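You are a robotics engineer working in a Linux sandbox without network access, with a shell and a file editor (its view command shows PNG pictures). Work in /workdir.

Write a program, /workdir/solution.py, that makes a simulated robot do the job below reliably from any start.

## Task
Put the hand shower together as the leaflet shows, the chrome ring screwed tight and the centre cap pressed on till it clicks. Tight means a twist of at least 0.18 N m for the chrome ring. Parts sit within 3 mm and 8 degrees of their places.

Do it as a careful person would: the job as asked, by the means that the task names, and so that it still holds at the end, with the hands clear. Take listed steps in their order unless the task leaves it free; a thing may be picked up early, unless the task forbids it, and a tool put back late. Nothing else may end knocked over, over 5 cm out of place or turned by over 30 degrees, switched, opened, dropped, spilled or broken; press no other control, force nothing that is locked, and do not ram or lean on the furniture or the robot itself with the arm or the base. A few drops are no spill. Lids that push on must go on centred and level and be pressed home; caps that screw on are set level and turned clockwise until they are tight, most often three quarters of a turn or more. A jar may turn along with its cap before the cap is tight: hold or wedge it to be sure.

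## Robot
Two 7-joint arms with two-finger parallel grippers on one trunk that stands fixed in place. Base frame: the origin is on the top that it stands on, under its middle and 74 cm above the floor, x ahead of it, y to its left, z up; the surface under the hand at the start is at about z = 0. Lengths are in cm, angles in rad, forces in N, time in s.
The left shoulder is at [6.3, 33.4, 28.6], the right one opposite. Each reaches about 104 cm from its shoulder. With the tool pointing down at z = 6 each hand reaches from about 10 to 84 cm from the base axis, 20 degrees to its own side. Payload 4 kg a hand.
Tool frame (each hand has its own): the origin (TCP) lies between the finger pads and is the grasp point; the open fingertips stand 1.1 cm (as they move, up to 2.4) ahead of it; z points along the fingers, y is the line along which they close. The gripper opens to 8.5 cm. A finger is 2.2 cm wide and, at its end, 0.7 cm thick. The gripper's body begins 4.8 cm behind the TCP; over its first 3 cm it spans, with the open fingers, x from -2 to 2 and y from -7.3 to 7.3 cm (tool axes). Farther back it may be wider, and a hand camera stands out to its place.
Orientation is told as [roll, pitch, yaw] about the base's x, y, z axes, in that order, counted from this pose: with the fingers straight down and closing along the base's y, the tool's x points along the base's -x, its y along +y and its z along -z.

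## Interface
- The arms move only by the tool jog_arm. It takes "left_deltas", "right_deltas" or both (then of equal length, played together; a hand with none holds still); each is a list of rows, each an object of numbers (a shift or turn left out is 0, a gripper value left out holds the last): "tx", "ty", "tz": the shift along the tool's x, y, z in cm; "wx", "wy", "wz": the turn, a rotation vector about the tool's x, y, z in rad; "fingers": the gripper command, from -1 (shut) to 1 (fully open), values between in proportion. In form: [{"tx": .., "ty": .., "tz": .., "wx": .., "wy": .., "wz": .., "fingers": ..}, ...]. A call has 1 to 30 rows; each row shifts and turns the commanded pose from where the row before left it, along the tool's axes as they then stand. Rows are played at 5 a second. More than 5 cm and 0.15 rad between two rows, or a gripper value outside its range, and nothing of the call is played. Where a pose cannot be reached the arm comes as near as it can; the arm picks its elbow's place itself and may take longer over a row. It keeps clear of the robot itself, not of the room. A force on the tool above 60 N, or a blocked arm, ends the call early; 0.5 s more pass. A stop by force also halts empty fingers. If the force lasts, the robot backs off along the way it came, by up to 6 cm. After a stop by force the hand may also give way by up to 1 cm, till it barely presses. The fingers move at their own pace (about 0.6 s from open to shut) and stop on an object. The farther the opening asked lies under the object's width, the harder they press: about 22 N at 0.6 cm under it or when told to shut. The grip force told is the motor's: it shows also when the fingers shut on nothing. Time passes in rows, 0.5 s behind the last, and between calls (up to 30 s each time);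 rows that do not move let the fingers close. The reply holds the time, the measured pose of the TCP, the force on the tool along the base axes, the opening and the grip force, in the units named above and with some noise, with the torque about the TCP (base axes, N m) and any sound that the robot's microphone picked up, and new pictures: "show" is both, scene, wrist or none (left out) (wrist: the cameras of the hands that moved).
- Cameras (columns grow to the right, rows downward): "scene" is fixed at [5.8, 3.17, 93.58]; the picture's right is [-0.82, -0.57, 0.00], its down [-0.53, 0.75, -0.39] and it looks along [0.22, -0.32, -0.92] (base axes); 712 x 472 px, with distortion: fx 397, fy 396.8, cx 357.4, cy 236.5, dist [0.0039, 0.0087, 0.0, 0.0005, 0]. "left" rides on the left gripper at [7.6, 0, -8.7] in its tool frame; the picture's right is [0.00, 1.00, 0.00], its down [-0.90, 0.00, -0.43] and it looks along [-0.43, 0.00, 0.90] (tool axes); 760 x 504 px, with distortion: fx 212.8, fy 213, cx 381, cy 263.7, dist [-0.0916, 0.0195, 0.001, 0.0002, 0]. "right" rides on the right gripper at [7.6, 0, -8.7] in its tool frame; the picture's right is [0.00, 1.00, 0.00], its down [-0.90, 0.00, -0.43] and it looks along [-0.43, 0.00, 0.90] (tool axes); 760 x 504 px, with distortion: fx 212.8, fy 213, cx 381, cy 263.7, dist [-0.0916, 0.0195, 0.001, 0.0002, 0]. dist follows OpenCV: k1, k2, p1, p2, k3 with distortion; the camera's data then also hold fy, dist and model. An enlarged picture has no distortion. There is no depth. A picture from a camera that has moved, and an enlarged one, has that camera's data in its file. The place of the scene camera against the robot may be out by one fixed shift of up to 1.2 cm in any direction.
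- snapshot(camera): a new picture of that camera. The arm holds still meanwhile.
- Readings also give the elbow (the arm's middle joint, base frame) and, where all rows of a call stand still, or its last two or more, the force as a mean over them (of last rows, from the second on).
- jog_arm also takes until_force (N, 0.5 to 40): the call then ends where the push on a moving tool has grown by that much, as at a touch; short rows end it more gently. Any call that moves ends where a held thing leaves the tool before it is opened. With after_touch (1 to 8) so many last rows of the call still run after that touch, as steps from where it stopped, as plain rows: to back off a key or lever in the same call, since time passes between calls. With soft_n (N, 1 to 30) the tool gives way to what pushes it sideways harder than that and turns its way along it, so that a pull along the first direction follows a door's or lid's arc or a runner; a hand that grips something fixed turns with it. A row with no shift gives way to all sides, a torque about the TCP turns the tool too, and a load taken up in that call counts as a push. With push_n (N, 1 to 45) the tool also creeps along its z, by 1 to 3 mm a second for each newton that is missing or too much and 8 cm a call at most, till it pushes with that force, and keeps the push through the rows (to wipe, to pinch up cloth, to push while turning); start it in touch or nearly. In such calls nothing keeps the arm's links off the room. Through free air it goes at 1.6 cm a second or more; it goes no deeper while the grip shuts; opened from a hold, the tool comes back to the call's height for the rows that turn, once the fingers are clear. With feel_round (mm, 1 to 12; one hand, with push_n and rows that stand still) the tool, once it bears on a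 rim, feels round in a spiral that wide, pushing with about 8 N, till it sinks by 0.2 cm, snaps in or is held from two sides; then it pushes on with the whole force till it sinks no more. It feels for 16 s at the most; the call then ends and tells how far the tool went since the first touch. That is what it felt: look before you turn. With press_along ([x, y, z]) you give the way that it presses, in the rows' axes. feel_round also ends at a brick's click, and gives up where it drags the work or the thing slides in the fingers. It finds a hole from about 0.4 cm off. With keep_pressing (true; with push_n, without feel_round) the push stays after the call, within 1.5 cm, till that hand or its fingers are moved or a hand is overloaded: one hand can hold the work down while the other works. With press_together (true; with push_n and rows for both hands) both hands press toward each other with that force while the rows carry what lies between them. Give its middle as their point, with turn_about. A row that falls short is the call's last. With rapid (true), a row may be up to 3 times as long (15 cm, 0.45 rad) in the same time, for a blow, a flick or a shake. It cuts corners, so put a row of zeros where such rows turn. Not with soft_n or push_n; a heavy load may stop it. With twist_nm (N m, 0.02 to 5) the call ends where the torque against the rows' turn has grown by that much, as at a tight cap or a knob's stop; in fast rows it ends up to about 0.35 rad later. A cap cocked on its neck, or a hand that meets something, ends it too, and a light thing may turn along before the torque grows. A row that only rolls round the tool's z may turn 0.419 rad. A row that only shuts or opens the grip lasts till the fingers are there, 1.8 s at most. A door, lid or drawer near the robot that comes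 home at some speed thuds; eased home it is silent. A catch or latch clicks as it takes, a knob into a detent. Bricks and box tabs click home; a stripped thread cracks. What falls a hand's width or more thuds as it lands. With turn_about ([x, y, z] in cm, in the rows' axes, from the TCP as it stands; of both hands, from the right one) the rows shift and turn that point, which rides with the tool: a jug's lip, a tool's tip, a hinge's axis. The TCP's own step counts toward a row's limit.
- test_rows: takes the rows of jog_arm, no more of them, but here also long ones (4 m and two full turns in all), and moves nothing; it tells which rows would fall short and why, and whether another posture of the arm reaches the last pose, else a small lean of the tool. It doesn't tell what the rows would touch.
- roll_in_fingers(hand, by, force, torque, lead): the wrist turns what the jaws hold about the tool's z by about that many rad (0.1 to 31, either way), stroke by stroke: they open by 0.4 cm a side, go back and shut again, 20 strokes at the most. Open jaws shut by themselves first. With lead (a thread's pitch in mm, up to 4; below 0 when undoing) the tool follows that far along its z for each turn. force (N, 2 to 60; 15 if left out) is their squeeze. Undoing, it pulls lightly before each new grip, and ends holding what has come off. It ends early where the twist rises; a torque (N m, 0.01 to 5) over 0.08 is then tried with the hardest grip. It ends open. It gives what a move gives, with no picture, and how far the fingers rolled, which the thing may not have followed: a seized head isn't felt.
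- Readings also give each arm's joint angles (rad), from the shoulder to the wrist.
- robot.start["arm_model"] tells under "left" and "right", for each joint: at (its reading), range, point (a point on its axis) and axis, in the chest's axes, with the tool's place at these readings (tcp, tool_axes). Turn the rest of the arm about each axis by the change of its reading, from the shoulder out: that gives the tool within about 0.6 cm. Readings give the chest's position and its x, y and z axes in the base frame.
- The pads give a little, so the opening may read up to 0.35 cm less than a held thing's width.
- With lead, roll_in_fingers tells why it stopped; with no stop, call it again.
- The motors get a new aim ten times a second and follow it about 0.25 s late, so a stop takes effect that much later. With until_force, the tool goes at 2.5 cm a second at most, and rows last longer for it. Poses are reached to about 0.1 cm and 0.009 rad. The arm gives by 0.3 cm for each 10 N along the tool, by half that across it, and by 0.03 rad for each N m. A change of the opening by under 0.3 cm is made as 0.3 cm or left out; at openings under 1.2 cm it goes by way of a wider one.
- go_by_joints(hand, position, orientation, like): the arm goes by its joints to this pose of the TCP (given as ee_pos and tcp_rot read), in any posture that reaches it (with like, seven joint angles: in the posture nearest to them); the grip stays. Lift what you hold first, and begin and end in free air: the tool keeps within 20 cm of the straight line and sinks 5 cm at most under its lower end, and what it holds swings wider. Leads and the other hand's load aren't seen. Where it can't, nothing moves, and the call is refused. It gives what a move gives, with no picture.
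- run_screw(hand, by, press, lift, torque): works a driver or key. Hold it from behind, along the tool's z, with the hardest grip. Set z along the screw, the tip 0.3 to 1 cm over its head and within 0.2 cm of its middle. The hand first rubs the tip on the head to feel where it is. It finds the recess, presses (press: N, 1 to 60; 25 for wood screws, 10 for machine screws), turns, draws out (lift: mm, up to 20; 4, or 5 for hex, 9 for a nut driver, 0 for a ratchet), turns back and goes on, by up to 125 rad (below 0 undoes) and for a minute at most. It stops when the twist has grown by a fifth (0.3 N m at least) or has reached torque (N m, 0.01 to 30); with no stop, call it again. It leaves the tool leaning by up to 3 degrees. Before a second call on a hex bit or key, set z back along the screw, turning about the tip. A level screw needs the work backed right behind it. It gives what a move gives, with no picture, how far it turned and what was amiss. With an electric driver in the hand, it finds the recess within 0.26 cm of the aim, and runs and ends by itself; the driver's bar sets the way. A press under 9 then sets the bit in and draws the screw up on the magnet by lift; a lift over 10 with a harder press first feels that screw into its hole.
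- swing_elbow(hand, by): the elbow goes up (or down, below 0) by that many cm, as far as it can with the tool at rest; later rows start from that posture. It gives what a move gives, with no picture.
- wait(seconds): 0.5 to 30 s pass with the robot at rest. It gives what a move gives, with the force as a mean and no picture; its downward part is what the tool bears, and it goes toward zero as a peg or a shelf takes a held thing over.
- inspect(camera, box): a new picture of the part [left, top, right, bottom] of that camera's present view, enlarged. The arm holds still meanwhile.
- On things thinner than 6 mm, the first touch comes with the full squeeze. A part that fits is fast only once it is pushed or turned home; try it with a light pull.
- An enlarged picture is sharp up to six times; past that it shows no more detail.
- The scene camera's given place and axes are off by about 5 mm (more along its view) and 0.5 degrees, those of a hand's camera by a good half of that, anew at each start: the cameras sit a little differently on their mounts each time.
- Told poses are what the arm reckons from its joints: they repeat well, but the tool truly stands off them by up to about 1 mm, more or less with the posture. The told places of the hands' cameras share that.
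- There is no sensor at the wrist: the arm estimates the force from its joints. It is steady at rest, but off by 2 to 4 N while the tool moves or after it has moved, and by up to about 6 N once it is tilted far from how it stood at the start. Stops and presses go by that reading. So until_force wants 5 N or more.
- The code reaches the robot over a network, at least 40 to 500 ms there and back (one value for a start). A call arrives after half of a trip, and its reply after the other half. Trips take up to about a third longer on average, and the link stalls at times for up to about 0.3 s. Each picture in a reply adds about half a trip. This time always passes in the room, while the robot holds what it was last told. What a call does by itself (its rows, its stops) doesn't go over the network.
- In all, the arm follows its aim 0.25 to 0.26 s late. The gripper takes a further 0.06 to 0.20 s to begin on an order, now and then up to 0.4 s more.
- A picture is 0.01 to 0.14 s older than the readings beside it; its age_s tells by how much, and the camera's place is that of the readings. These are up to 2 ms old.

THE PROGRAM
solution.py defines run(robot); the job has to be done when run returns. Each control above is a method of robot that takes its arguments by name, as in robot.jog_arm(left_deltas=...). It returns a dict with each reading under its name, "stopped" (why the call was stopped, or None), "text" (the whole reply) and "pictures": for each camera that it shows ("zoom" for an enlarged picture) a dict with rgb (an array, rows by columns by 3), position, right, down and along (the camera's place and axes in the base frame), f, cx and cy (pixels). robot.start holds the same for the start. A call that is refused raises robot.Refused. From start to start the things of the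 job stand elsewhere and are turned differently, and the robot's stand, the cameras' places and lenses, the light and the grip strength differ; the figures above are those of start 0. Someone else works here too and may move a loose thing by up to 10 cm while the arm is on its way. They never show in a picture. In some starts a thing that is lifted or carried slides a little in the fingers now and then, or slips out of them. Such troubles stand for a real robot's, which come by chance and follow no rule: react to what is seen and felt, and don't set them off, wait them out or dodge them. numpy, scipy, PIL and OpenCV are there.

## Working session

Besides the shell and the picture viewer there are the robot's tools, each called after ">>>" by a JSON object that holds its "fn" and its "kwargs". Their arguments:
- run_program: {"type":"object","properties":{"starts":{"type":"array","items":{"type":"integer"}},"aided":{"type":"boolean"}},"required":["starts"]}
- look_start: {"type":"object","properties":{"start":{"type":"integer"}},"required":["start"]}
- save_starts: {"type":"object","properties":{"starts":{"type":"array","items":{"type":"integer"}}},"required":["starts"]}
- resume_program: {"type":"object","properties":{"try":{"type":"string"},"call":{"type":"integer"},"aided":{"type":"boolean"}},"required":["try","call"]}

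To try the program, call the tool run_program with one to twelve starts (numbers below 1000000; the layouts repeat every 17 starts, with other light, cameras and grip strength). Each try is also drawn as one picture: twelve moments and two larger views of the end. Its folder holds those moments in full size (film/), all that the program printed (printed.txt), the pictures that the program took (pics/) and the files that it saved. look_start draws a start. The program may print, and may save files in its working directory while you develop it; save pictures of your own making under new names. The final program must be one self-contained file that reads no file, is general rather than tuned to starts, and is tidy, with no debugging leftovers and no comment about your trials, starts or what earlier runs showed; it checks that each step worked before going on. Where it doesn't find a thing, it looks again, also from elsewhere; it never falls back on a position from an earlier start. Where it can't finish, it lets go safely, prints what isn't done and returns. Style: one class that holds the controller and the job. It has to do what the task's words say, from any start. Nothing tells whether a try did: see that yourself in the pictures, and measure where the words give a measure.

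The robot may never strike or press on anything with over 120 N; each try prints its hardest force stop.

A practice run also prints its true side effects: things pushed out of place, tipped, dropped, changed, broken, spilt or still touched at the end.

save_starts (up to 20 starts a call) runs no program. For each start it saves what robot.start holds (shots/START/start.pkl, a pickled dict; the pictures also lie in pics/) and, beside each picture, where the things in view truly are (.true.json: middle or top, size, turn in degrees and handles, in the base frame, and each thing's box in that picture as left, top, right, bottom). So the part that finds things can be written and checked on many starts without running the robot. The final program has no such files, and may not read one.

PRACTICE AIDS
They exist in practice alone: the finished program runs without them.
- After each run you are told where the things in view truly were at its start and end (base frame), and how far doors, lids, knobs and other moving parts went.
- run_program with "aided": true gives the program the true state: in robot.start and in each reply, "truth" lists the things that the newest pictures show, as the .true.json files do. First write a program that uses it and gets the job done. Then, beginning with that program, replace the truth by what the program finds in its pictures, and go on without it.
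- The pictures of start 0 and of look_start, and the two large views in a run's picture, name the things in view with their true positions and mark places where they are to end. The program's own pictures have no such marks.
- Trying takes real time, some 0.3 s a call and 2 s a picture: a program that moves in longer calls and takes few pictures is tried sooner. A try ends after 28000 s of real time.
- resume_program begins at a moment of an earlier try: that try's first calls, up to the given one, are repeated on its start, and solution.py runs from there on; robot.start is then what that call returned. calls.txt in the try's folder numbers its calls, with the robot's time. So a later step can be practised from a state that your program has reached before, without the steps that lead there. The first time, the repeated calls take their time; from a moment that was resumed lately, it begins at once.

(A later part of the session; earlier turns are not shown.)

```bash
cd /workdir && ls && wc -l *.py && cat main.py
```

```text
__pycache__
an1.py
an2.py
cal5.npy
dev0.py
dev1.py
dev2.py
dev3.py
lay.py
main.py
mont.py
pics
runs
shots
solution.py
start0
t_room.py
v
   37 an1.py
   24 an2.py
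   64 dev0.py
   68 dev1.py
    6 dev2.py
   36 dev3.py
   27 lay.py
  605 main.py
   17 mont.py
   22 solution.py
    9 t_room.py
  915 total
"""Puts a hand shower together with two arms.

Lengths are in cm and angles in rad, in the base frame.
A hand's pose is [x, y, z, heading, lean]: heading points from the TCP to the hand's camera as
seen from above, and lean tips the fingers from straight down toward that heading.
A part's place is [x, y, z, turn]: the middle of its top face, and the direction of its marks.
"""
from types import SimpleNamespace

import cv2
import numpy as np
from scipy.optimize import least_squares
from scipy.spatial.transform import Rotation

HANDLE, SEAL, STRAINER, DISC, WHEEL = 'handle', 'seal ring', 'inlet strainer', 'diverter disc', 'pulse wheel'
CHAMBER, PLATE, RING, CAP, HOLE = 'spray chamber', 'nozzle plate', 'chrome ring', 'centre cap', 'side hole'
STEPS = (SEAL, STRAINER, DISC, WHEEL, CHAMBER, PLATE, RING, CAP)


def describe(radius, height, colour, band, rims, marks=(), width=None, bite=0.1, entry=6.7, seat=0.0):
    """A part. Its top shows `colour` between the radii of `band`, and round edges at `rims`
    (radius, depth under the top). `marks` are circles of dark spots (distance, count, size).
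    The fingers take it `width` apart and reach down to `bite` over its bottom. Going on, its
    bottom meets the head at the height `entry` and comes to rest at `seat`."""
    return SimpleNamespace(radius=radius, height=height, colour=colour, band=band, rims=rims, marks=marks,
                           width=width or 2 * radius, bite=bite, entry=entry, seat=seat)


POST_TOP, HOLE_OFFSET, RACK_TOP = 6.7, 1.35, 1.1
SIDE_HOLE = ((HOLE_OFFSET, 1, 0.5),)
NOZZLES = ((1.15, 10, 0.1), (1.75, 16, 0.1))
PARTS = {
    HANDLE: describe(2.5, 3.0, 'white', (0.6, 2.3), [(2.5, 0)], SIDE_HOLE, width=2.4, bite=0.4),
    SEAL: describe(2.88, 0.2, 'dark', (2.6, 2.85), [(2.89, 0), (2.55, 0)], width=0.52, bite=0.04, entry=3.0, seat=2.0),
    STRAINER: describe(0.5, 1.65, 'red', (0, 0.6), [(0.363, 0), (0.5, 0.1)], bite=0.85, entry=3.0, seat=2.32),
    DISC: describe(2.385, 1.0, 'blue', (0.5, 2.2), [(2.385, 0), (0.33, 0)], SIDE_HOLE, seat=3.0),
    WHEEL: describe(1.5, 0.9, 'orange', (0, 1.4), [(0.65, 0), (0.39, 0)], ((1.15, 8, 0.2),), width=2.85, seat=4.0),
    CHAMBER: describe(2.385, 1.3, 'green', (0.5, 2.2), [(2.385, 0), (0.4, 0)], NOZZLES, seat=4.0),
    PLATE: describe(2.39, 0.4, 'white', (0.5, 2.2), [(2.39, 0), (0.4, 0)], NOZZLES, width=4.7, bite=0.04, seat=5.3),
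    RING: describe(2.88, 3.7, 'dark', (0, 1.9), [(2.07, 0), (2.87, 0.08)], bite=1.5, entry=5.8, seat=2.85),
    CAP: describe(0.79, 1.2, 'dark', (0, 0.75), [(0.68, 0), (0.79, 0.11), (0.79, 1.2)], bite=0.4, seat=6.0),
    HOLE: describe(0.55, 0.0, 'dark', (0, 0.5), [(0.55, 0)]),
}
LEAFLET_HALF_WIDTH, LEAFLET_HEIGHT, LEAFLET_DEPTH, LEAFLET_SLOPE = 21.0, 26.5, 19.3, np.radians(60)
SURVEY_SPOTS = ((46, 0), (20, 0), (75, 0), (28, -44), (28, 40), (58, -34), (58, 34))

OTHER = {'left': 'right', 'right': 'left'}
SIDE = {'left': 1, 'right': -1}
UPPER_ARM, FOREARM, WRIST_TO_TCP, OPEN = 42.1, 31.4, 30.9, 8.5
CLEAR_VIEW = (150, 0, 602, 300)  # the part of a hand camera's picture that the fingers leave free
TIGHT_NM = 0.45


def unit(angle):
    return np.stack([np.cos(angle), np.sin(angle), np.zeros(np.shape(angle))], -1)


def wrap(angle, period=2 * np.pi):
    return (angle + period / 2) % period - period / 2


def bearing(vector):
    return np.arctan2(vector[..., 1], vector[..., 0])


def length(vector):
    return np.linalg.norm(vector, axis=-1)


def grid(*axes):
    return np.stack(np.meshgrid(*axes, indexing='ij'), -1).reshape(-1, len(axes)).astype(float)


def raised(poses, by):
    return poses + np.array([0, 0, by, 0, 0])


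def tool_axes(poses):
    """The tool's x, y and z as columns."""
    ahead, up = unit(poses[..., 3]), np.array([0, 0, 1.0])
    cos, sin = np.cos(poses[..., 4:5]), np.sin(poses[..., 4:5])
    return np.stack([ahead * cos + up * sin, np.cross(ahead, up), ahead * sin - up * cos], -1)


def fingertip(opening):
    """How far the fingertips stand ahead of the TCP."""
    return np.sqrt(5.715 ** 2 - (opening / 2 - 0.49) ** 2) - 3.23


def risk(clearance):
    return 10 * np.exp(-1.5 * np.maximum(clearance, -2)) + 200 * np.maximum(-2 - clearance, 0)


class ShowerAssembly:
    def __init__(self, robot):
        self.robot = robot
        self.state = dict(robot.start)
        self.random = np.random.default_rng(0)
        self.shoulder, self.aim, self.commanded, self.mount = {}, {}, {}, {}
        self.camera_error = {}
        self.held = dict.fromkeys(SIDE)
        self.place = {}
        self.done = []
        self.leaflet = self.wall = None
        self.rack = []
        for hand, side in SIDE.items():
            joints = robot.start['arm_model'][hand]['point']
            self.shoulder[hand] = np.array([*joints[0][:2], joints[1][2]]) + robot.start['chest position']
            position, axes = self.commanded[hand] = self.measured(hand)
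            heading = bearing(position - self.shoulder[hand]) - side * self.state[hand + '_joint angles'][6]
            self.aim[hand] = np.array([*position, heading + wrap(bearing(axes[:, 0]) - heading), 0])
            camera = self.view(robot.start['pictures'][hand])
            self.mount[hand] = (camera.position - position) @ axes, axes.T @ camera.axes

    # ------------------------------------------------------------------ moving

    def measured(self, hand):
        axes = Rotation.from_euler('xyz', self.state[hand + '_tcp_rot']).as_matrix() * [-1, 1, -1]
        return np.array(self.state[hand + '_ee_pos'], float), axes

    def jog(self, hand, rows, **options):
        reply = self.robot.jog_arm(**{hand + '_deltas': rows}, **options)
        self.state.update(reply)
        return reply

    def set_fingers(self, hand, opening):
        self.jog(hand, [{'fingers': float(np.clip(2 * opening / OPEN - 1, -1, 1))}])
        return self.state[hand + '_width']

    def resync(self, hand, turned=False):
        """Takes up the measured pose after a call that left the planned one."""
        position, axes = self.measured(hand)
        self.commanded[hand] = position, axes if turned else self.commanded[hand][1]
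        heading = self.aim[hand][3] + turned * wrap(bearing(axes[:, 0]) - self.aim[hand][3])
        self.aim[hand] = np.array([*position, heading, self.aim[hand][4]])

    @staticmethod
    def between(corners, step=4.0, turn=0.13):
        """Poses along straight lines through the corners, with a pause at each corner."""
        poses = []
        for a, b in zip(corners, corners[1:]):
            count = int(np.ceil(max(length((b - a)[:3]) / step, length((b - a)[3:]) / turn)))
            if count:
                poses += [*np.linspace(a, b, count + 1)[1:], b]
        return np.array(poses or corners[-1:])

    def follow(self, hand, poses, **options):
        """Plays the poses as rows. Returns why the robot stopped early, if it did."""
        for first in range(0, len(poses), 30):
            rows = []
            for pose in poses[first:first + 30]:
                position, axes = self.commanded[hand]
                self.aim[hand], self.commanded[hand] = pose, (pose[:3], tool_axes(pose))
                row = [*(pose[:3] - position) @ axes, *Rotation.from_matrix(axes.T @ tool_axes(pose)).as_rotvec()]
                rows.append(dict(zip(('tx', 'ty', 'tz', 'wx', 'wy', 'wz'), map(float, row))))
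            stopped = self.jog(hand, rows, **options)['stopped']
            if stopped:
                self.resync(hand, turned='until_force' not in options)
                return stopped
        return None

    def move(self, hand, *corners):
        """Goes through free air and checks that the hand has arrived."""
        stopped = self.follow(hand, self.between([self.aim[hand], *corners]))
        position, axes = self.measured(hand)
        miss = length(position - corners[-1][:3])
        twist = Rotation.from_matrix(axes.T @ tool_axes(corners[-1])).magnitude()
        if stopped or miss > 1.0 or twist > 0.1:
            raise RuntimeError(f'the {hand} hand did not get where it was sent ({stopped or f"{miss:.1f} cm short"})')
        if miss > 0.2 or twist > 0.014:
            self.resync(hand, turned=twist > 0.014)

    def settle(self, hand, pose, within=0.045):
        """Goes to the pose and takes out what the arm's slack leaves over."""
        for _ in range(5):
            self.move(hand, pose)
            miss = pose[:3] - self.measured(hand)[0]
            if length(miss[:2]) < within and abs(miss[2]) < 1.5 * within:
                return
            self.commanded[hand] = pose[:3] - 0.8 * miss, self.commanded[hand][1]

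    def lower(self, hand, to, step=0.15):
        """Goes straight down to that height or to a touch. Returns the height reached."""
        goal = raised(self.aim[hand], to - self.aim[hand][2])
        self.follow(hand, self.between([self.aim[hand], goal], step), until_force=6)
        return self.measured(hand)[0][2]

    def lift(self, hand, by):
        self.move(hand, raised(self.aim[hand], by))

    # ---------------------------------------------------------------- planning

    def unwound(self, hand, poses):
        """The same poses with headings inside the wrist's range."""
        poses = np.array(poses, float)
        middle = bearing(poses[..., :3] - self.shoulder[hand])
        poses[..., 3] = middle + wrap(poses[..., 3] - middle)
        return poses

    def body(self, hand, poses, opening=None):
        """Balls (centres, radii) that cover the hand, its load and the arm with its elbow up,
        and how far the joints are from their ends, as a length."""
        opening = self.state[hand + '_width'] if opening is None else opening
        half, tip = opening / 2, fingertip(opening)
        finger = [(0.55, half + 0.35, tip - 0.5, 0.55), (-0.55, half + 0.35, tip - 0.5, 0.55),
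                  (0, half + 0.6, tip - 2, 1.2), (0, half + 1.3, tip - 4, 1.6), (0, half / 2 + 3.1, -5, 2.1),
                  (0, 4.6, -7.5, 2.2)]
        balls = [(x, side * y, z, r) for x, y, z, r in finger for side in (1, -1)]
        balls += self.held[hand].balls if self.held[hand] else []
        balls += [(0, 0, -8.5, 3.9), (8, 0, -10, 3), (0, 0, -13, 4.6), (5, 0, -19, 4.5), (0, 0, -19, 4.8),
                  (0, 0, -25, 5), (0, 0, -WRIST_TO_TCP, 5.5)]
        balls, axes = np.array(balls), tool_axes(poses)
        centres = poses[:, None, :3] + balls[:, :3] @ axes.transpose(0, 2, 1)

        shoulder, wrist, along = self.shoulder[hand], centres[:, -1], axes[..., 2]
        span = length(wrist - shoulder)
        out = (wrist - shoulder) / span[:, None]
        across = unit(bearing(out) + np.pi / 2)
        bend = np.arccos(np.clip((UPPER_ARM ** 2 + span ** 2 - FOREARM ** 2) / (2 * UPPER_ARM * span), -1, 1))[:, None]
        elbow = shoulder + UPPER_ARM * (out * np.cos(bend) + np.cross(out, across) * np.sin(bend))
        forearm = (wrist - elbow) / length(wrist - elbow)[:, None]
        hinge = np.cross(forearm, along)
        roll = poses[:, 3] - bearing(out)
        roll += wrap(np.arctan2((axes[..., 0] * hinge).sum(1), -(axes[..., 1] * hinge).sum(1)) - roll)
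        slack = np.min([2 * (72.9 - span), span - 24.8, 12 * (2.9 - abs(roll)), 15 * ((hinge * across).sum(1) - 0.2),
                        15 * (2.0 - np.arccos(np.clip((forearm * along).sum(1), -1, 1)))], 0)

        links = [wrist + (elbow - wrist) * part for part in (0.25, 0.5, 0.75, 1)]
        links += [elbow + (shoulder - elbow) * part for part in (0.2, 0.4, 0.6)]
        radii = np.append(balls[:, 3], (5, 5, 5.5, 7, 6, 5.5, 5.5))
        return np.concatenate([centres, np.stack(links, 1)], 1), radii, slack

    def outline(self, name, place=None):
        """Upright cylinders (x, y, radius, top) that cover a part."""
        x, y, z, turn = self.place[name] if place is None else place
        if name != HANDLE:
            return [(x, y, PARTS[name].radius + 0.2, z + 0.2)]
        shaft = [(x - far * np.cos(turn), y - far * np.sin(turn), 1.8, 3.3) for far in np.arange(4, 19, 2)]
        return [(x, y, 3.1, z + 0.3), (x, y, 0.8, POST_TOP + 0.6), *shaft]

    def obstacles(self, skip=()):
        fixed = [(0, 0, 4.8, 10), (-4, 0, 3, 30), (-9, 0, 4, 100)]
        fixed += [(*shoulder[:2], 5, shoulder[2] + 4) for shoulder in self.shoulder.values()]
        fixed += [] if {SEAL, PLATE} & set(skip) else [(x, y, 4.2, RACK_TOP - 0.3) for x, y in self.rack]
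        return np.array(fixed + [c for name in self.place if name not in skip for c in self.outline(name)])

    def room_distance(self, points):
        """How far points are from the leaflet and from the wall."""
        foot, away = self.leaflet
        behind = (points - foot) @ unit(away)
        beside = abs((points - foot) @ unit(away + np.pi / 2)) - LEAFLET_HALF_WIDTH
        over = np.max([points[..., 2] * np.cos(LEAFLET_SLOPE) - behind * np.sin(LEAFLET_SLOPE),
                       points[..., 2] - LEAFLET_HEIGHT, behind - LEAFLET_DEPTH], 0)
        leaflet = np.where((beside > 0) & (over > 0), np.hypot(beside, over), np.maximum(beside, over))
        return np.minimum(leaflet, self.wall[0] - points @ unit(self.wall[1]))

    def clearance(self, hand, poses, opening=None, skip=(), other=None):
        """The least room that the arm has at each pose. `other` is a body of the other arm."""
        centres, radii, slack = self.body(hand, poses, opening)
        cylinders = self.obstacles(skip)
        beside = length(centres[..., None, :2] - cylinders[:, :2]) - cylinders[:, 2]
        over = centres[..., None, 2] - cylinders[:, 3]
        things = np.hypot(np.maximum(beside, 0), np.maximum(over, 0)) + np.minimum(np.maximum(beside, over), 0)
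        gaps = np.minimum(things.min(2), self.room_distance(centres) - 1.0)
        gaps = np.where(radii > 2.95, np.minimum(gaps, centres[..., 2] + 0.5), gaps)
        least = np.minimum(slack, (gaps - radii).min(1))
        return least if other is None else np.minimum(least, self.apart((centres, radii), other).min(1))

    @staticmethod
    def apart(one, other):
        """The room between two arms, for each pose of the one and each pose of the other."""
        gaps = [(length(one[0][:, :, None] - centres) - one[1][:, None] - other[1]).min((1, 2)) for centres in other[0]]
        return np.array(gaps).T - 1.0

    def route(self, hand, goal, other=None):
        """The corners of the safest of a few ways to the goal."""
        start, shoulder = self.aim[hand], self.shoulder[hand]
        middle = unit((bearing(start[:3] - shoulder) + bearing(goal[:3] - shoulder)) / 2)
        ways = [[goal]]
        for height in {start[2], goal[2], 13, 20, 33}:
            up, over = raised(start, height - start[2]), raised(goal, height - goal[2])
< truncated lines 313-387 >
...ussianBlur(image, None, max(blur, 0.7)), points, border), points

    @staticmethod
    def colours(rgb):
        """Masks of the colours that tell the parts, the leaflet and the table apart."""
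        rgb = rgb.astype(np.float32) + 4
        light, red, yellow = np.log(rgb.mean(-1)), np.log(rgb[..., 0] / rgb[..., 1]), np.log(rgb[..., 1] / rgb[..., 2])
        wood = (red > 0.1) & (yellow > 0.05) & (red + yellow > 0.28) & (light > 3.2)
        table_light, table_red = (np.median(tone[wood]) if wood.any() else 9 for tone in (light, red))
        return {'wood': wood,
                'white': (abs(red) + abs(yellow) < 0.24) & (light > 4.75),
                'dark': (light < table_light - 0.9) | (light < table_light + 0.2) & (red + yellow < table_red),
                'blue': (red < -0.08) & (yellow < -0.08),
                'green': (red < -0.1) & (yellow > 0.08),
                'red': red - yellow > 0.35,
                'orange': (red > table_red + 0.13) & (yellow > 0.2) & (light > table_light - 0.3)}

    def shoot(self, hand, box):
        view = self.view(self.robot.inspect(camera=hand, box=[int(side) for side in box])['pictures']['zoom'])
        return self.corrected(view, self.camera_error.get(hand, np.zeros(6)))

    def close_up(self, hand, point, radius):
        """An enlarged picture of all that lies within the radius of a point."""
        position, axes = self.measured(hand)
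        camera = self.view(self.robot.start['pictures'][hand])
        camera.position, camera.axes = position + axes @ self.mount[hand][0], axes @ self.mount[hand][1]
        pixels = self.project(camera, point[:3] + radius * unit(np.arange(12) * np.pi / 6))
        size = np.array(camera.rgb.shape[1::-1])
        half = np.minimum(np.maximum(np.ptp(pixels, axis=0) / 2 + 4, size / 12), size / 2)
        middle = np.clip((pixels.max(0) + pixels.min(0)) / 2, half, size - half)
        return self.shoot(hand, [*middle - half, *middle + half])

    @staticmethod
    def rim_points(view, part, middle):
        """Points on a part's round edges from the middle of its top, and the way across each edge."""
        points, normals = [], []
        for radius, depth in part.rims:
            across = unit(np.linspace(0, 2 * np.pi, int(40 + 25 * radius), endpoint=False))
            if depth > 0.5:
                across = across[across @ unit(bearing(view.position - middle[:3])) > 0.3]
            points.append(radius * across - [0, 0, depth])
            normals.append(across)
        return np.concatenate(points), np.concatenate(normals)

    def match(self, view, image, part, guess, search):
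        """Where within `search` of the guess edges run most like the part's rims, and how well (0 to 1)."""
        offsets, normals = self.rim_points(view, part, guess)
        offsets = self.unproject(view, self.project(view, guess + offsets), guess[2]) - guess
        cell = max(0.02, (search + part.radius) / 130, 0.7 * length(guess - view.position) / view.focal[0])
        margin = int(abs(offsets).max() / cell) + 2
        flat, points = self.from_above(view, image, guess, search + margin * cell, cell)
        slope_x, slope_y = np.gradient(cv2.GaussianBlur(flat, None, 1.2), axis=(0, 1))
        field = ((slope_x + 1j * slope_y) ** 2).sum(2)
        field /= abs(field) + 0.02 ** 2
        stencil = np.zeros((2 * margin + 1,) * 2, np.complex64)
        np.add.at(stencil, tuple(np.rint(offsets[:, :2] / cell).astype(int).T + margin), np.exp(2j * bearing(normals)))
        score = sum(cv2.matchTemplate(np.float32(half(field)), np.float32(half(stencil)), cv2.TM_CCORR)
                    for half in (np.real, np.imag)) / len(offsets)
        row, column = np.unravel_index(score.argmax(), score.shape)
        return points[row + margin, column + margin], score[row, column]

    def refine(self, view, image, part, middle, free_height):
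        """Fits the part's rims to the edges next to them."""
        image = cv2.GaussianBlur(image, None, 1.0)
        pixel = length(middle - view.position) / view.focal[0]
        offsets, normals = self.rim_points(view, part, middle)
        for window in (0.06 + 1.5 * pixel, 0.03 + 1.5 * pixel):
            steps = np.linspace(-window, window, 41)
            lines = (middle + offsets)[:, None] + normals[:, None] * steps[:, None]
            slope = length(np.gradient(cv2.GaussianBlur(self.sample(view, image, lines), (9, 1), 0), axis=1))
            peak, strength = slope.argmax(1), slope.max(1) * pixel / (steps[1] - steps[0])
            weight = np.minimum(strength / 0.04, 1) * (peak > 2) * (peak < 38)
            edges = self.project(view, lines[np.arange(len(lines)), peak])

            def misfit(centre):
                flat = self.unproject(view, edges, centre[2] + offsets[:, 2]) - centre
                off = weight * (length(flat[:, :2]) - length(offsets[:, :2]))
                return np.append(off, (centre[2] - middle[2]) * (0.01 if free_height else 100))

            middle = least_squares(misfit, middle, loss='soft_l1', f_scale=pixel / 2).x
        return middle

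    def marks_turn(self, view, image, part, middle):
        """Which way the part's dark spots point, and how much darker they are than the rest."""
        turns = np.radians(np.arange(360.0))
        darkness, scale = np.zeros(360), view.focal[0] / length(middle - view.position)
        for distance, count, size in part.marks:
            soft = cv2.GaussianBlur(image.mean(2), None, max(0.5 * size * scale, 0.5))
            circle = self.sample(view, soft, middle + distance * unit(turns[None]))[0]
            for spot in range(count):
                darkness += (np.median(circle) - np.roll(circle, -round(360 * spot / count))) / count / len(part.marks)
        return turns[darkness.argmax()], darkness.max()

    def measure(self, view, name, guess, search, heights=None):
        """The place of a part near the guess, or None. With several heights to try, its height is fitted too."""
        part, image = PARTS[name], np.log(view.rgb.astype(np.float32) + 12)
        pixel = self.project(view, guess[:3])
        tries = [self.match(view, image, part, self.unproject(view, pixel, z), search) for z in heights or [guess[2]]]
        middle, score = max(tries, key=lambda found: found[1])
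        if score < 0.4:
            return None
        middle = self.refine(view, image, part, middle, heights is not None and len(heights) > 2)
        turn, contrast = self.marks_turn(view, image, part, middle) if part.marks else (0, 1)
        return np.append(middle, turn) if contrast > 0.12 else None

    def shows_colour(self, view, name, place):
        """The share of a part's top that has its colour."""
        part = PARTS[name]
        points = place[:3] + np.linspace(*part.band, 8)[:, None, None] * unit(np.arange(48) * np.pi / 24)
        return self.sample(view, np.float32(self.colours(view.rgb)[part.colour]), points).mean()

    def hidden_by_leaflet(self, view, points):
        sight = points[..., None, :] + (view.position - points[..., None, :]) * np.linspace(0, 1, 30)[:, None]
        return self.room_distance(sight).min(-1) < 0.5

    def candidates(self, view, name, height, count=3):
        """Spots on the table that have a part's colour in about its shape, best first."""
        part, cell = PARTS[name], 0.125
        masks = self.colours(cv2.GaussianBlur(view.rgb, None, 0.8))
        middle = self.unproject(view, np.array(view.rgb.shape[1::-1]) / 2, height)
        flat, points = self.from_above(view, np.float32(np.dstack([masks[part.colour], masks['wood']])), middle,
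                                       0.9 * length(middle - view.position), cell, cv2.BORDER_CONSTANT)

        def share(layer, inner, outer):
            steps = np.arange(-int(outer / cell), int(outer / cell) + 1) * cell
            far = np.hypot(steps, steps[:, None])
            ring = np.float32((far >= inner) & (far <= outer))
            return cv2.filter2D(flat[..., layer], -1, ring / ring.sum())

        score = share(0, *part.band) - 1.5 * share(0, part.radius + 0.5, part.radius + 1.2)
        score *= share(1, part.radius + 1, part.radius + 3) > 0.4
        found = []
        for _ in range(4 * count):
            point = points[np.unravel_index(score.argmax(), score.shape)]
            if score.max() < 0.15 or len(found) == count:
                break
            score[length(points - point) < part.radius + 1.5] = 0
            taken = [length(point[:2] - place[:2]) < PARTS[known].radius for known, place in self.place.items()]
            if not any(taken) and not self.hidden_by_leaflet(view, point):
                found.append(point)
        return found

    def head_top(self):
        """The widest part on top of the head so far, and the height of its face."""
        name = ([HANDLE] + [name for name in self.done if name in (DISC, CHAMBER, PLATE, RING)])[-1]
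        return name, PARTS[name].seat + PARTS[name].height - 0.45 * (name == RING)

    def looks_like(self, name):
        """The part whose shape stands for this one, and the heights its top may be at."""
        if name == HANDLE:
            top, height = self.head_top()
            return top, [height]
        return name, [PARTS[name].height + RACK_TOP] * (name in (SEAL, PLATE)) + [PARTS[name].height]

    def shaft_turn(self, view, head):
        """The handle's turn, from the pale stripe that its chrome shaft makes."""
        turns = np.radians(np.arange(360.0))[:, None, None]
        points = (head[:3] * [1, 1, 0] + [0, 0, 2] - np.arange(4, 17.5, 0.5)[:, None] * unit(turns)
                  + np.arange(-2.4, 2.5, 0.3)[:, None, None] * unit(turns + np.pi / 2)[:, None].swapaxes(1, 2)[:, 0])
        return turns, points

    def scan(self, hand, names):
        """Looks for parts in what the hand's camera sees from where it is."""
        view = self.shoot(hand, CLEAR_VIEW)
        for name in names:
            shape, heights = self.looks_like(name)
            for guess in self.candidates(view, shape, heights[0]):
                close = self.close_up(hand, guess, PARTS[shape].radius + 2)
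                place = self.measure(close, shape, guess, 1.5, heights)
                if place is not None and self.shows_colour(close, shape, place) > 0.2:
                    self.place[name] = place
                    break

    def overlook(self, spot, distance=38):
        """Brings a free hand's camera to look at a spot on the table, and returns that hand."""
        choices = []
        for hand in [hand for hand in SIDE if not self.held[hand]]:
            poses = np.pad(grid(np.arange(12) * np.pi / 6, (0, 0.3, 0.6)), ((0, 0), (3, 0)))
            axes = tool_axes(poses)
            poses[:, :3] = [*spot[:2], 0] - axes @ (self.mount[hand][0] + distance * np.array([-0.09, 0, 1]))
            poses = self.unwound(hand, poses)
            cost = risk(self.clearance(hand, poses, OPEN) - 1) + 5 * poses[:, 4] + self.random.random(len(poses))
            cost += 0.03 * length((poses - self.aim[hand])[:, :3]) + 0.5 * abs(poses[:, 3] - self.aim[hand][3])
            choices.append((cost.min(), hand, poses[cost.argmin()]))
        _, hand, pose = min(choices, key=lambda choice: choice[0])
        self.travel(hand, pose)
        if self.state[hand + '_width'] < OPEN - 0.5:
            self.set_fingers(hand, OPEN)
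        return hand

    def find(self, names, near=()):
        """Looks for parts around the spots `near`, then all over the table, twice."""
        for name in names:
            self.place.pop(name, None)
        spots = [spot for spot in SURVEY_SPOTS if np.append(spot, 0) @ unit(self.wall[1]) < self.wall[0] - 12]
        for spot in [*near, *spots, *near, *spots]:
            self.scan(self.overlook(spot), [name for name in names if name not in self.place])
            if all(name in self.place for name in names):
                return
        raise RuntimeError('not found: ' + ', '.join(name for name in names if name not in self.place))

    def map_room(self, views):
        """Finds the leaflet and the wall, both as pale against the wooden table. Returns whether it did."""
        cell, reach, levels = 0.5, 110, (0, 3, 6, 9, 12)
        maps = []
        for view in views:
            masks = self.colours(cv2.GaussianBlur(view.rgb, None, 1.0))
            image = np.float32(np.dstack([masks['white'], masks['wood']]))
            maps.append([self.from_above(view, image, np.array([0, 0, z]), reach, cell, cv2.BORDER_CONSTANT)[0]
                         for z in levels])
        maps = np.array(maps)

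        def contrast(level, pale, wood):
            cells = [np.rint((np.clip(p[..., :2], -reach, reach) + reach) / cell).astype(int) for p in (pale, wood)]
            pairs = [maps[:, level, c[..., 0], c[..., 1], layer] for layer, c in enumerate(cells)]
            return (pairs[0] * pairs[1]).sum(0).mean(-1)

        def leaflet_score(poses, gap):
            foot, back, side = poses[:, None] * [1, 1, 0], unit(poses[:, 2:]), unit(poses[:, 2:] + np.pi / 2)
            bottom = foot + np.linspace(-1, 1, 14)[:, None] * (LEAFLET_HALF_WIDTH - gap) * side
            score = 4 * contrast(0, bottom + gap * back, bottom - gap * back)
            outward = np.array([[1], [-1]]) * side
            for level, z in list(enumerate(levels))[1:]:
                edge = foot + z / np.tan(LEAFLET_SLOPE) * back + LEAFLET_HALF_WIDTH * outward
                score += contrast(level, edge - gap * outward, edge + gap * outward)
            return score / 8

        poses = grid(np.arange(20, 80, 2.0), np.arange(-50, 51, 2.0), np.arange(-2.1, 2.11, 0.1))
        best = poses[leaflet_score(poses, 2.5).argmax()]
        poses = best + grid(np.arange(-3, 3.1, 0.3), np.arange(-3, 3.1, 0.3), np.arange(-0.12, 0.121, 0.02))
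        score = leaflet_score(poses, 1.5) + leaflet_score(poses, 0.6)
        x, y, away = poses[score.argmax()]
        self.leaflet = np.array([x, y, 0]), away

        walls = grid(np.arange(LEAFLET_DEPTH, 40, 1.0), away + np.arange(-0.36, 0.37, 0.02))
        back, side = unit(walls[:, 1:]), unit(walls[:, 1:] + np.pi / 2)
        line = self.leaflet[0] + walls[:, :1, None] * back + np.arange(-80, 81, 2.0)[:, None] * side
        behind, facing = walls[contrast(0, line + 4 * back, line - 1.5 * back).argmax()]
        self.wall = self.leaflet[0] @ unit(facing) + behind, facing
        return score.max()

    def survey(self):
        """Finds the leaflet, the wall and all parts."""
        views = [self.view(picture) for picture in self.robot.start['pictures'].values()]
        for hand in SIDE:
            self.lift(hand, max(35 - self.aim[hand][2], 0.1))
            views.append(self.view(self.robot.snapshot(camera=hand)['pictures'][hand]))
        self.map_room(views)
        self.find([DISC, CHAMBER, PLATE, HANDLE, RING, SEAL, WHEEL, STRAINER, CAP])
        self.rack = [self.place[name][:2] for name in (SEAL, PLATE) if self.place[name][2] > RACK_TOP]
```

```bash
cd /workdir && sed -n 245,330p main.py
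```

```text
        return np.array(fixed + [c for name in self.place if name not in skip for c in self.outline(name)])

    def room_distance(self, points):
        """How far points are from the leaflet and from the wall."""
        foot, away = self.leaflet
        behind = (points - foot) @ unit(away)
        beside = abs((points - foot) @ unit(away + np.pi / 2)) - LEAFLET_HALF_WIDTH
        over = np.max([points[..., 2] * np.cos(LEAFLET_SLOPE) - behind * np.sin(LEAFLET_SLOPE),
                       points[..., 2] - LEAFLET_HEIGHT, behind - LEAFLET_DEPTH], 0)
        leaflet = np.where((beside > 0) & (over > 0), np.hypot(beside, over), np.maximum(beside, over))
        return np.minimum(leaflet, self.wall[0] - points @ unit(self.wall[1]))

    def clearance(self, hand, poses, opening=None, skip=(), other=None):
        """The least room that the arm has at each pose. `other` is a body of the other arm."""
        centres, radii, slack = self.body(hand, poses, opening)
        cylinders = self.obstacles(skip)
        beside = length(centres[..., None, :2] - cylinders[:, :2]) - cylinders[:, 2]
        over = centres[..., None, 2] - cylinders[:, 3]
        things = np.hypot(np.maximum(beside, 0), np.maximum(over, 0)) + np.minimum(np.maximum(beside, over), 0)
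        gaps = np.minimum(things.min(2), self.room_distance(centres) - 1.0)
        gaps = np.where(radii > 2.95, np.minimum(gaps, centres[..., 2] + 0.5), gaps)
        least = np.minimum(slack, (gaps - radii).min(1))
        return least if other is None else np.minimum(least, self.apart((centres, radii), other).min(1))

    @staticmethod
    def apart(one, other):
        """The room between two arms, for each pose of the one and each pose of the other."""
        gaps = [(length(one[0][:, :, None] - centres) - one[1][:, None] - other[1]).min((1, 2)) for centres in other[0]]
        return np.array(gaps).T - 1.0

    def route(self, hand, goal, other=None):
        """The corners of the safest of a few ways to the goal."""
        start, shoulder = self.aim[hand], self.shoulder[hand]
        middle = unit((bearing(start[:3] - shoulder) + bearing(goal[:3] - shoulder)) / 2)
        ways = [[goal]]
        for height in {start[2], goal[2], 13, 20, 33}:
            up, over = raised(start, height - start[2]), raised(goal, height - goal[2])
            if height >= min(start[2], goal[2]):
                vias = [np.array([*(shoulder + far * middle)[:2], *(up + over)[2:] / 2]) for far in (33, 45, 58)]
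                ways += [[up, over, goal]] + [[up, via, over, goal] for via in vias]
        costs = []
        for way in ways:
            poses = self.between([start, *way], 2.5, 0.2)
            room = self.clearance(hand, poses, other=other)
            costs.append((risk(room - 1).sum() + 0.3 * len(poses), min(room.min() - min(room[0], room[-1], 0), 0)))
        best = min(range(len(ways)), key=lambda index: costs[index][0])
        return ways[best], costs[best][1] > -1.0

    def travel(self, hand, goal, then=()):
        """Takes the hand to the goal. An idle other arm steps out of that way and off the poses `then`."""
        other = OTHER[hand]
        if not self.held[other]:
            poses = self.between([self.aim[hand], *self.route(hand, goal)[0], *then], 7, 0.6)
            needed = self.body(hand, poses)
            if self.apart(needed, self.body(other, self.aim[other][None])).min() < 2:
                self.park(other, needed)
        self.cross(hand, goal)

    def cross(self, hand, goal):
        way, free = self.route(hand, goal, self.body(OTHER[hand], self.aim[OTHER[hand]][None]))
        if not free:
            raise RuntimeError(f'no free way for the {hand} hand')
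        self.move(hand, *way)

    def park(self, hand, keep_off):
        choices = grid(np.arange(-0.6, 1.7, 0.25), (30, 40), (22, 34), (-1.5, 0, 1.5))
        azimuth = SIDE[hand] * choices[:, 0]
        spots = self.shoulder[hand] + choices[:, 1:2] * unit(azimuth)
        poses = np.column_stack([spots[:, :2], choices[:, 2], azimuth + choices[:, 3], 0 * azimuth])
        cost = risk((self.clearance(hand, poses, other=keep_off) - 2) / 2) + 2 * abs(choices[:, 0] - 0.2)
        cost += 0.05 * (choices[:, 1] - choices[:, 2]) + 0.2 * abs(poses[:, 3] - self.aim[hand][3])
        self.cross(hand, poses[cost.argmin()])

    # ------------------------------------------------------------------ seeing

    @staticmethod
    def view(picture):
        return SimpleNamespace(rgb=picture['rgb'], position=np.array(picture['position'], float),
                               axes=np.column_stack([picture['right'], picture['down'], picture['along']]),
                               focal=np.array([picture['f'], picture.get('fy', picture['f'])]),
                               middle=np.array([picture['cx'], picture['cy']]), dist=picture.get('dist', [0] * 5))

    @staticmethod
    def corrected(view, error):
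        return SimpleNamespace(**{**vars(view), 'position': view.position + view.axes @ error[:3],
                                  'axes': view.axes @ Rotation.from_rotvec(error[3:6]).as_matrix()})
```

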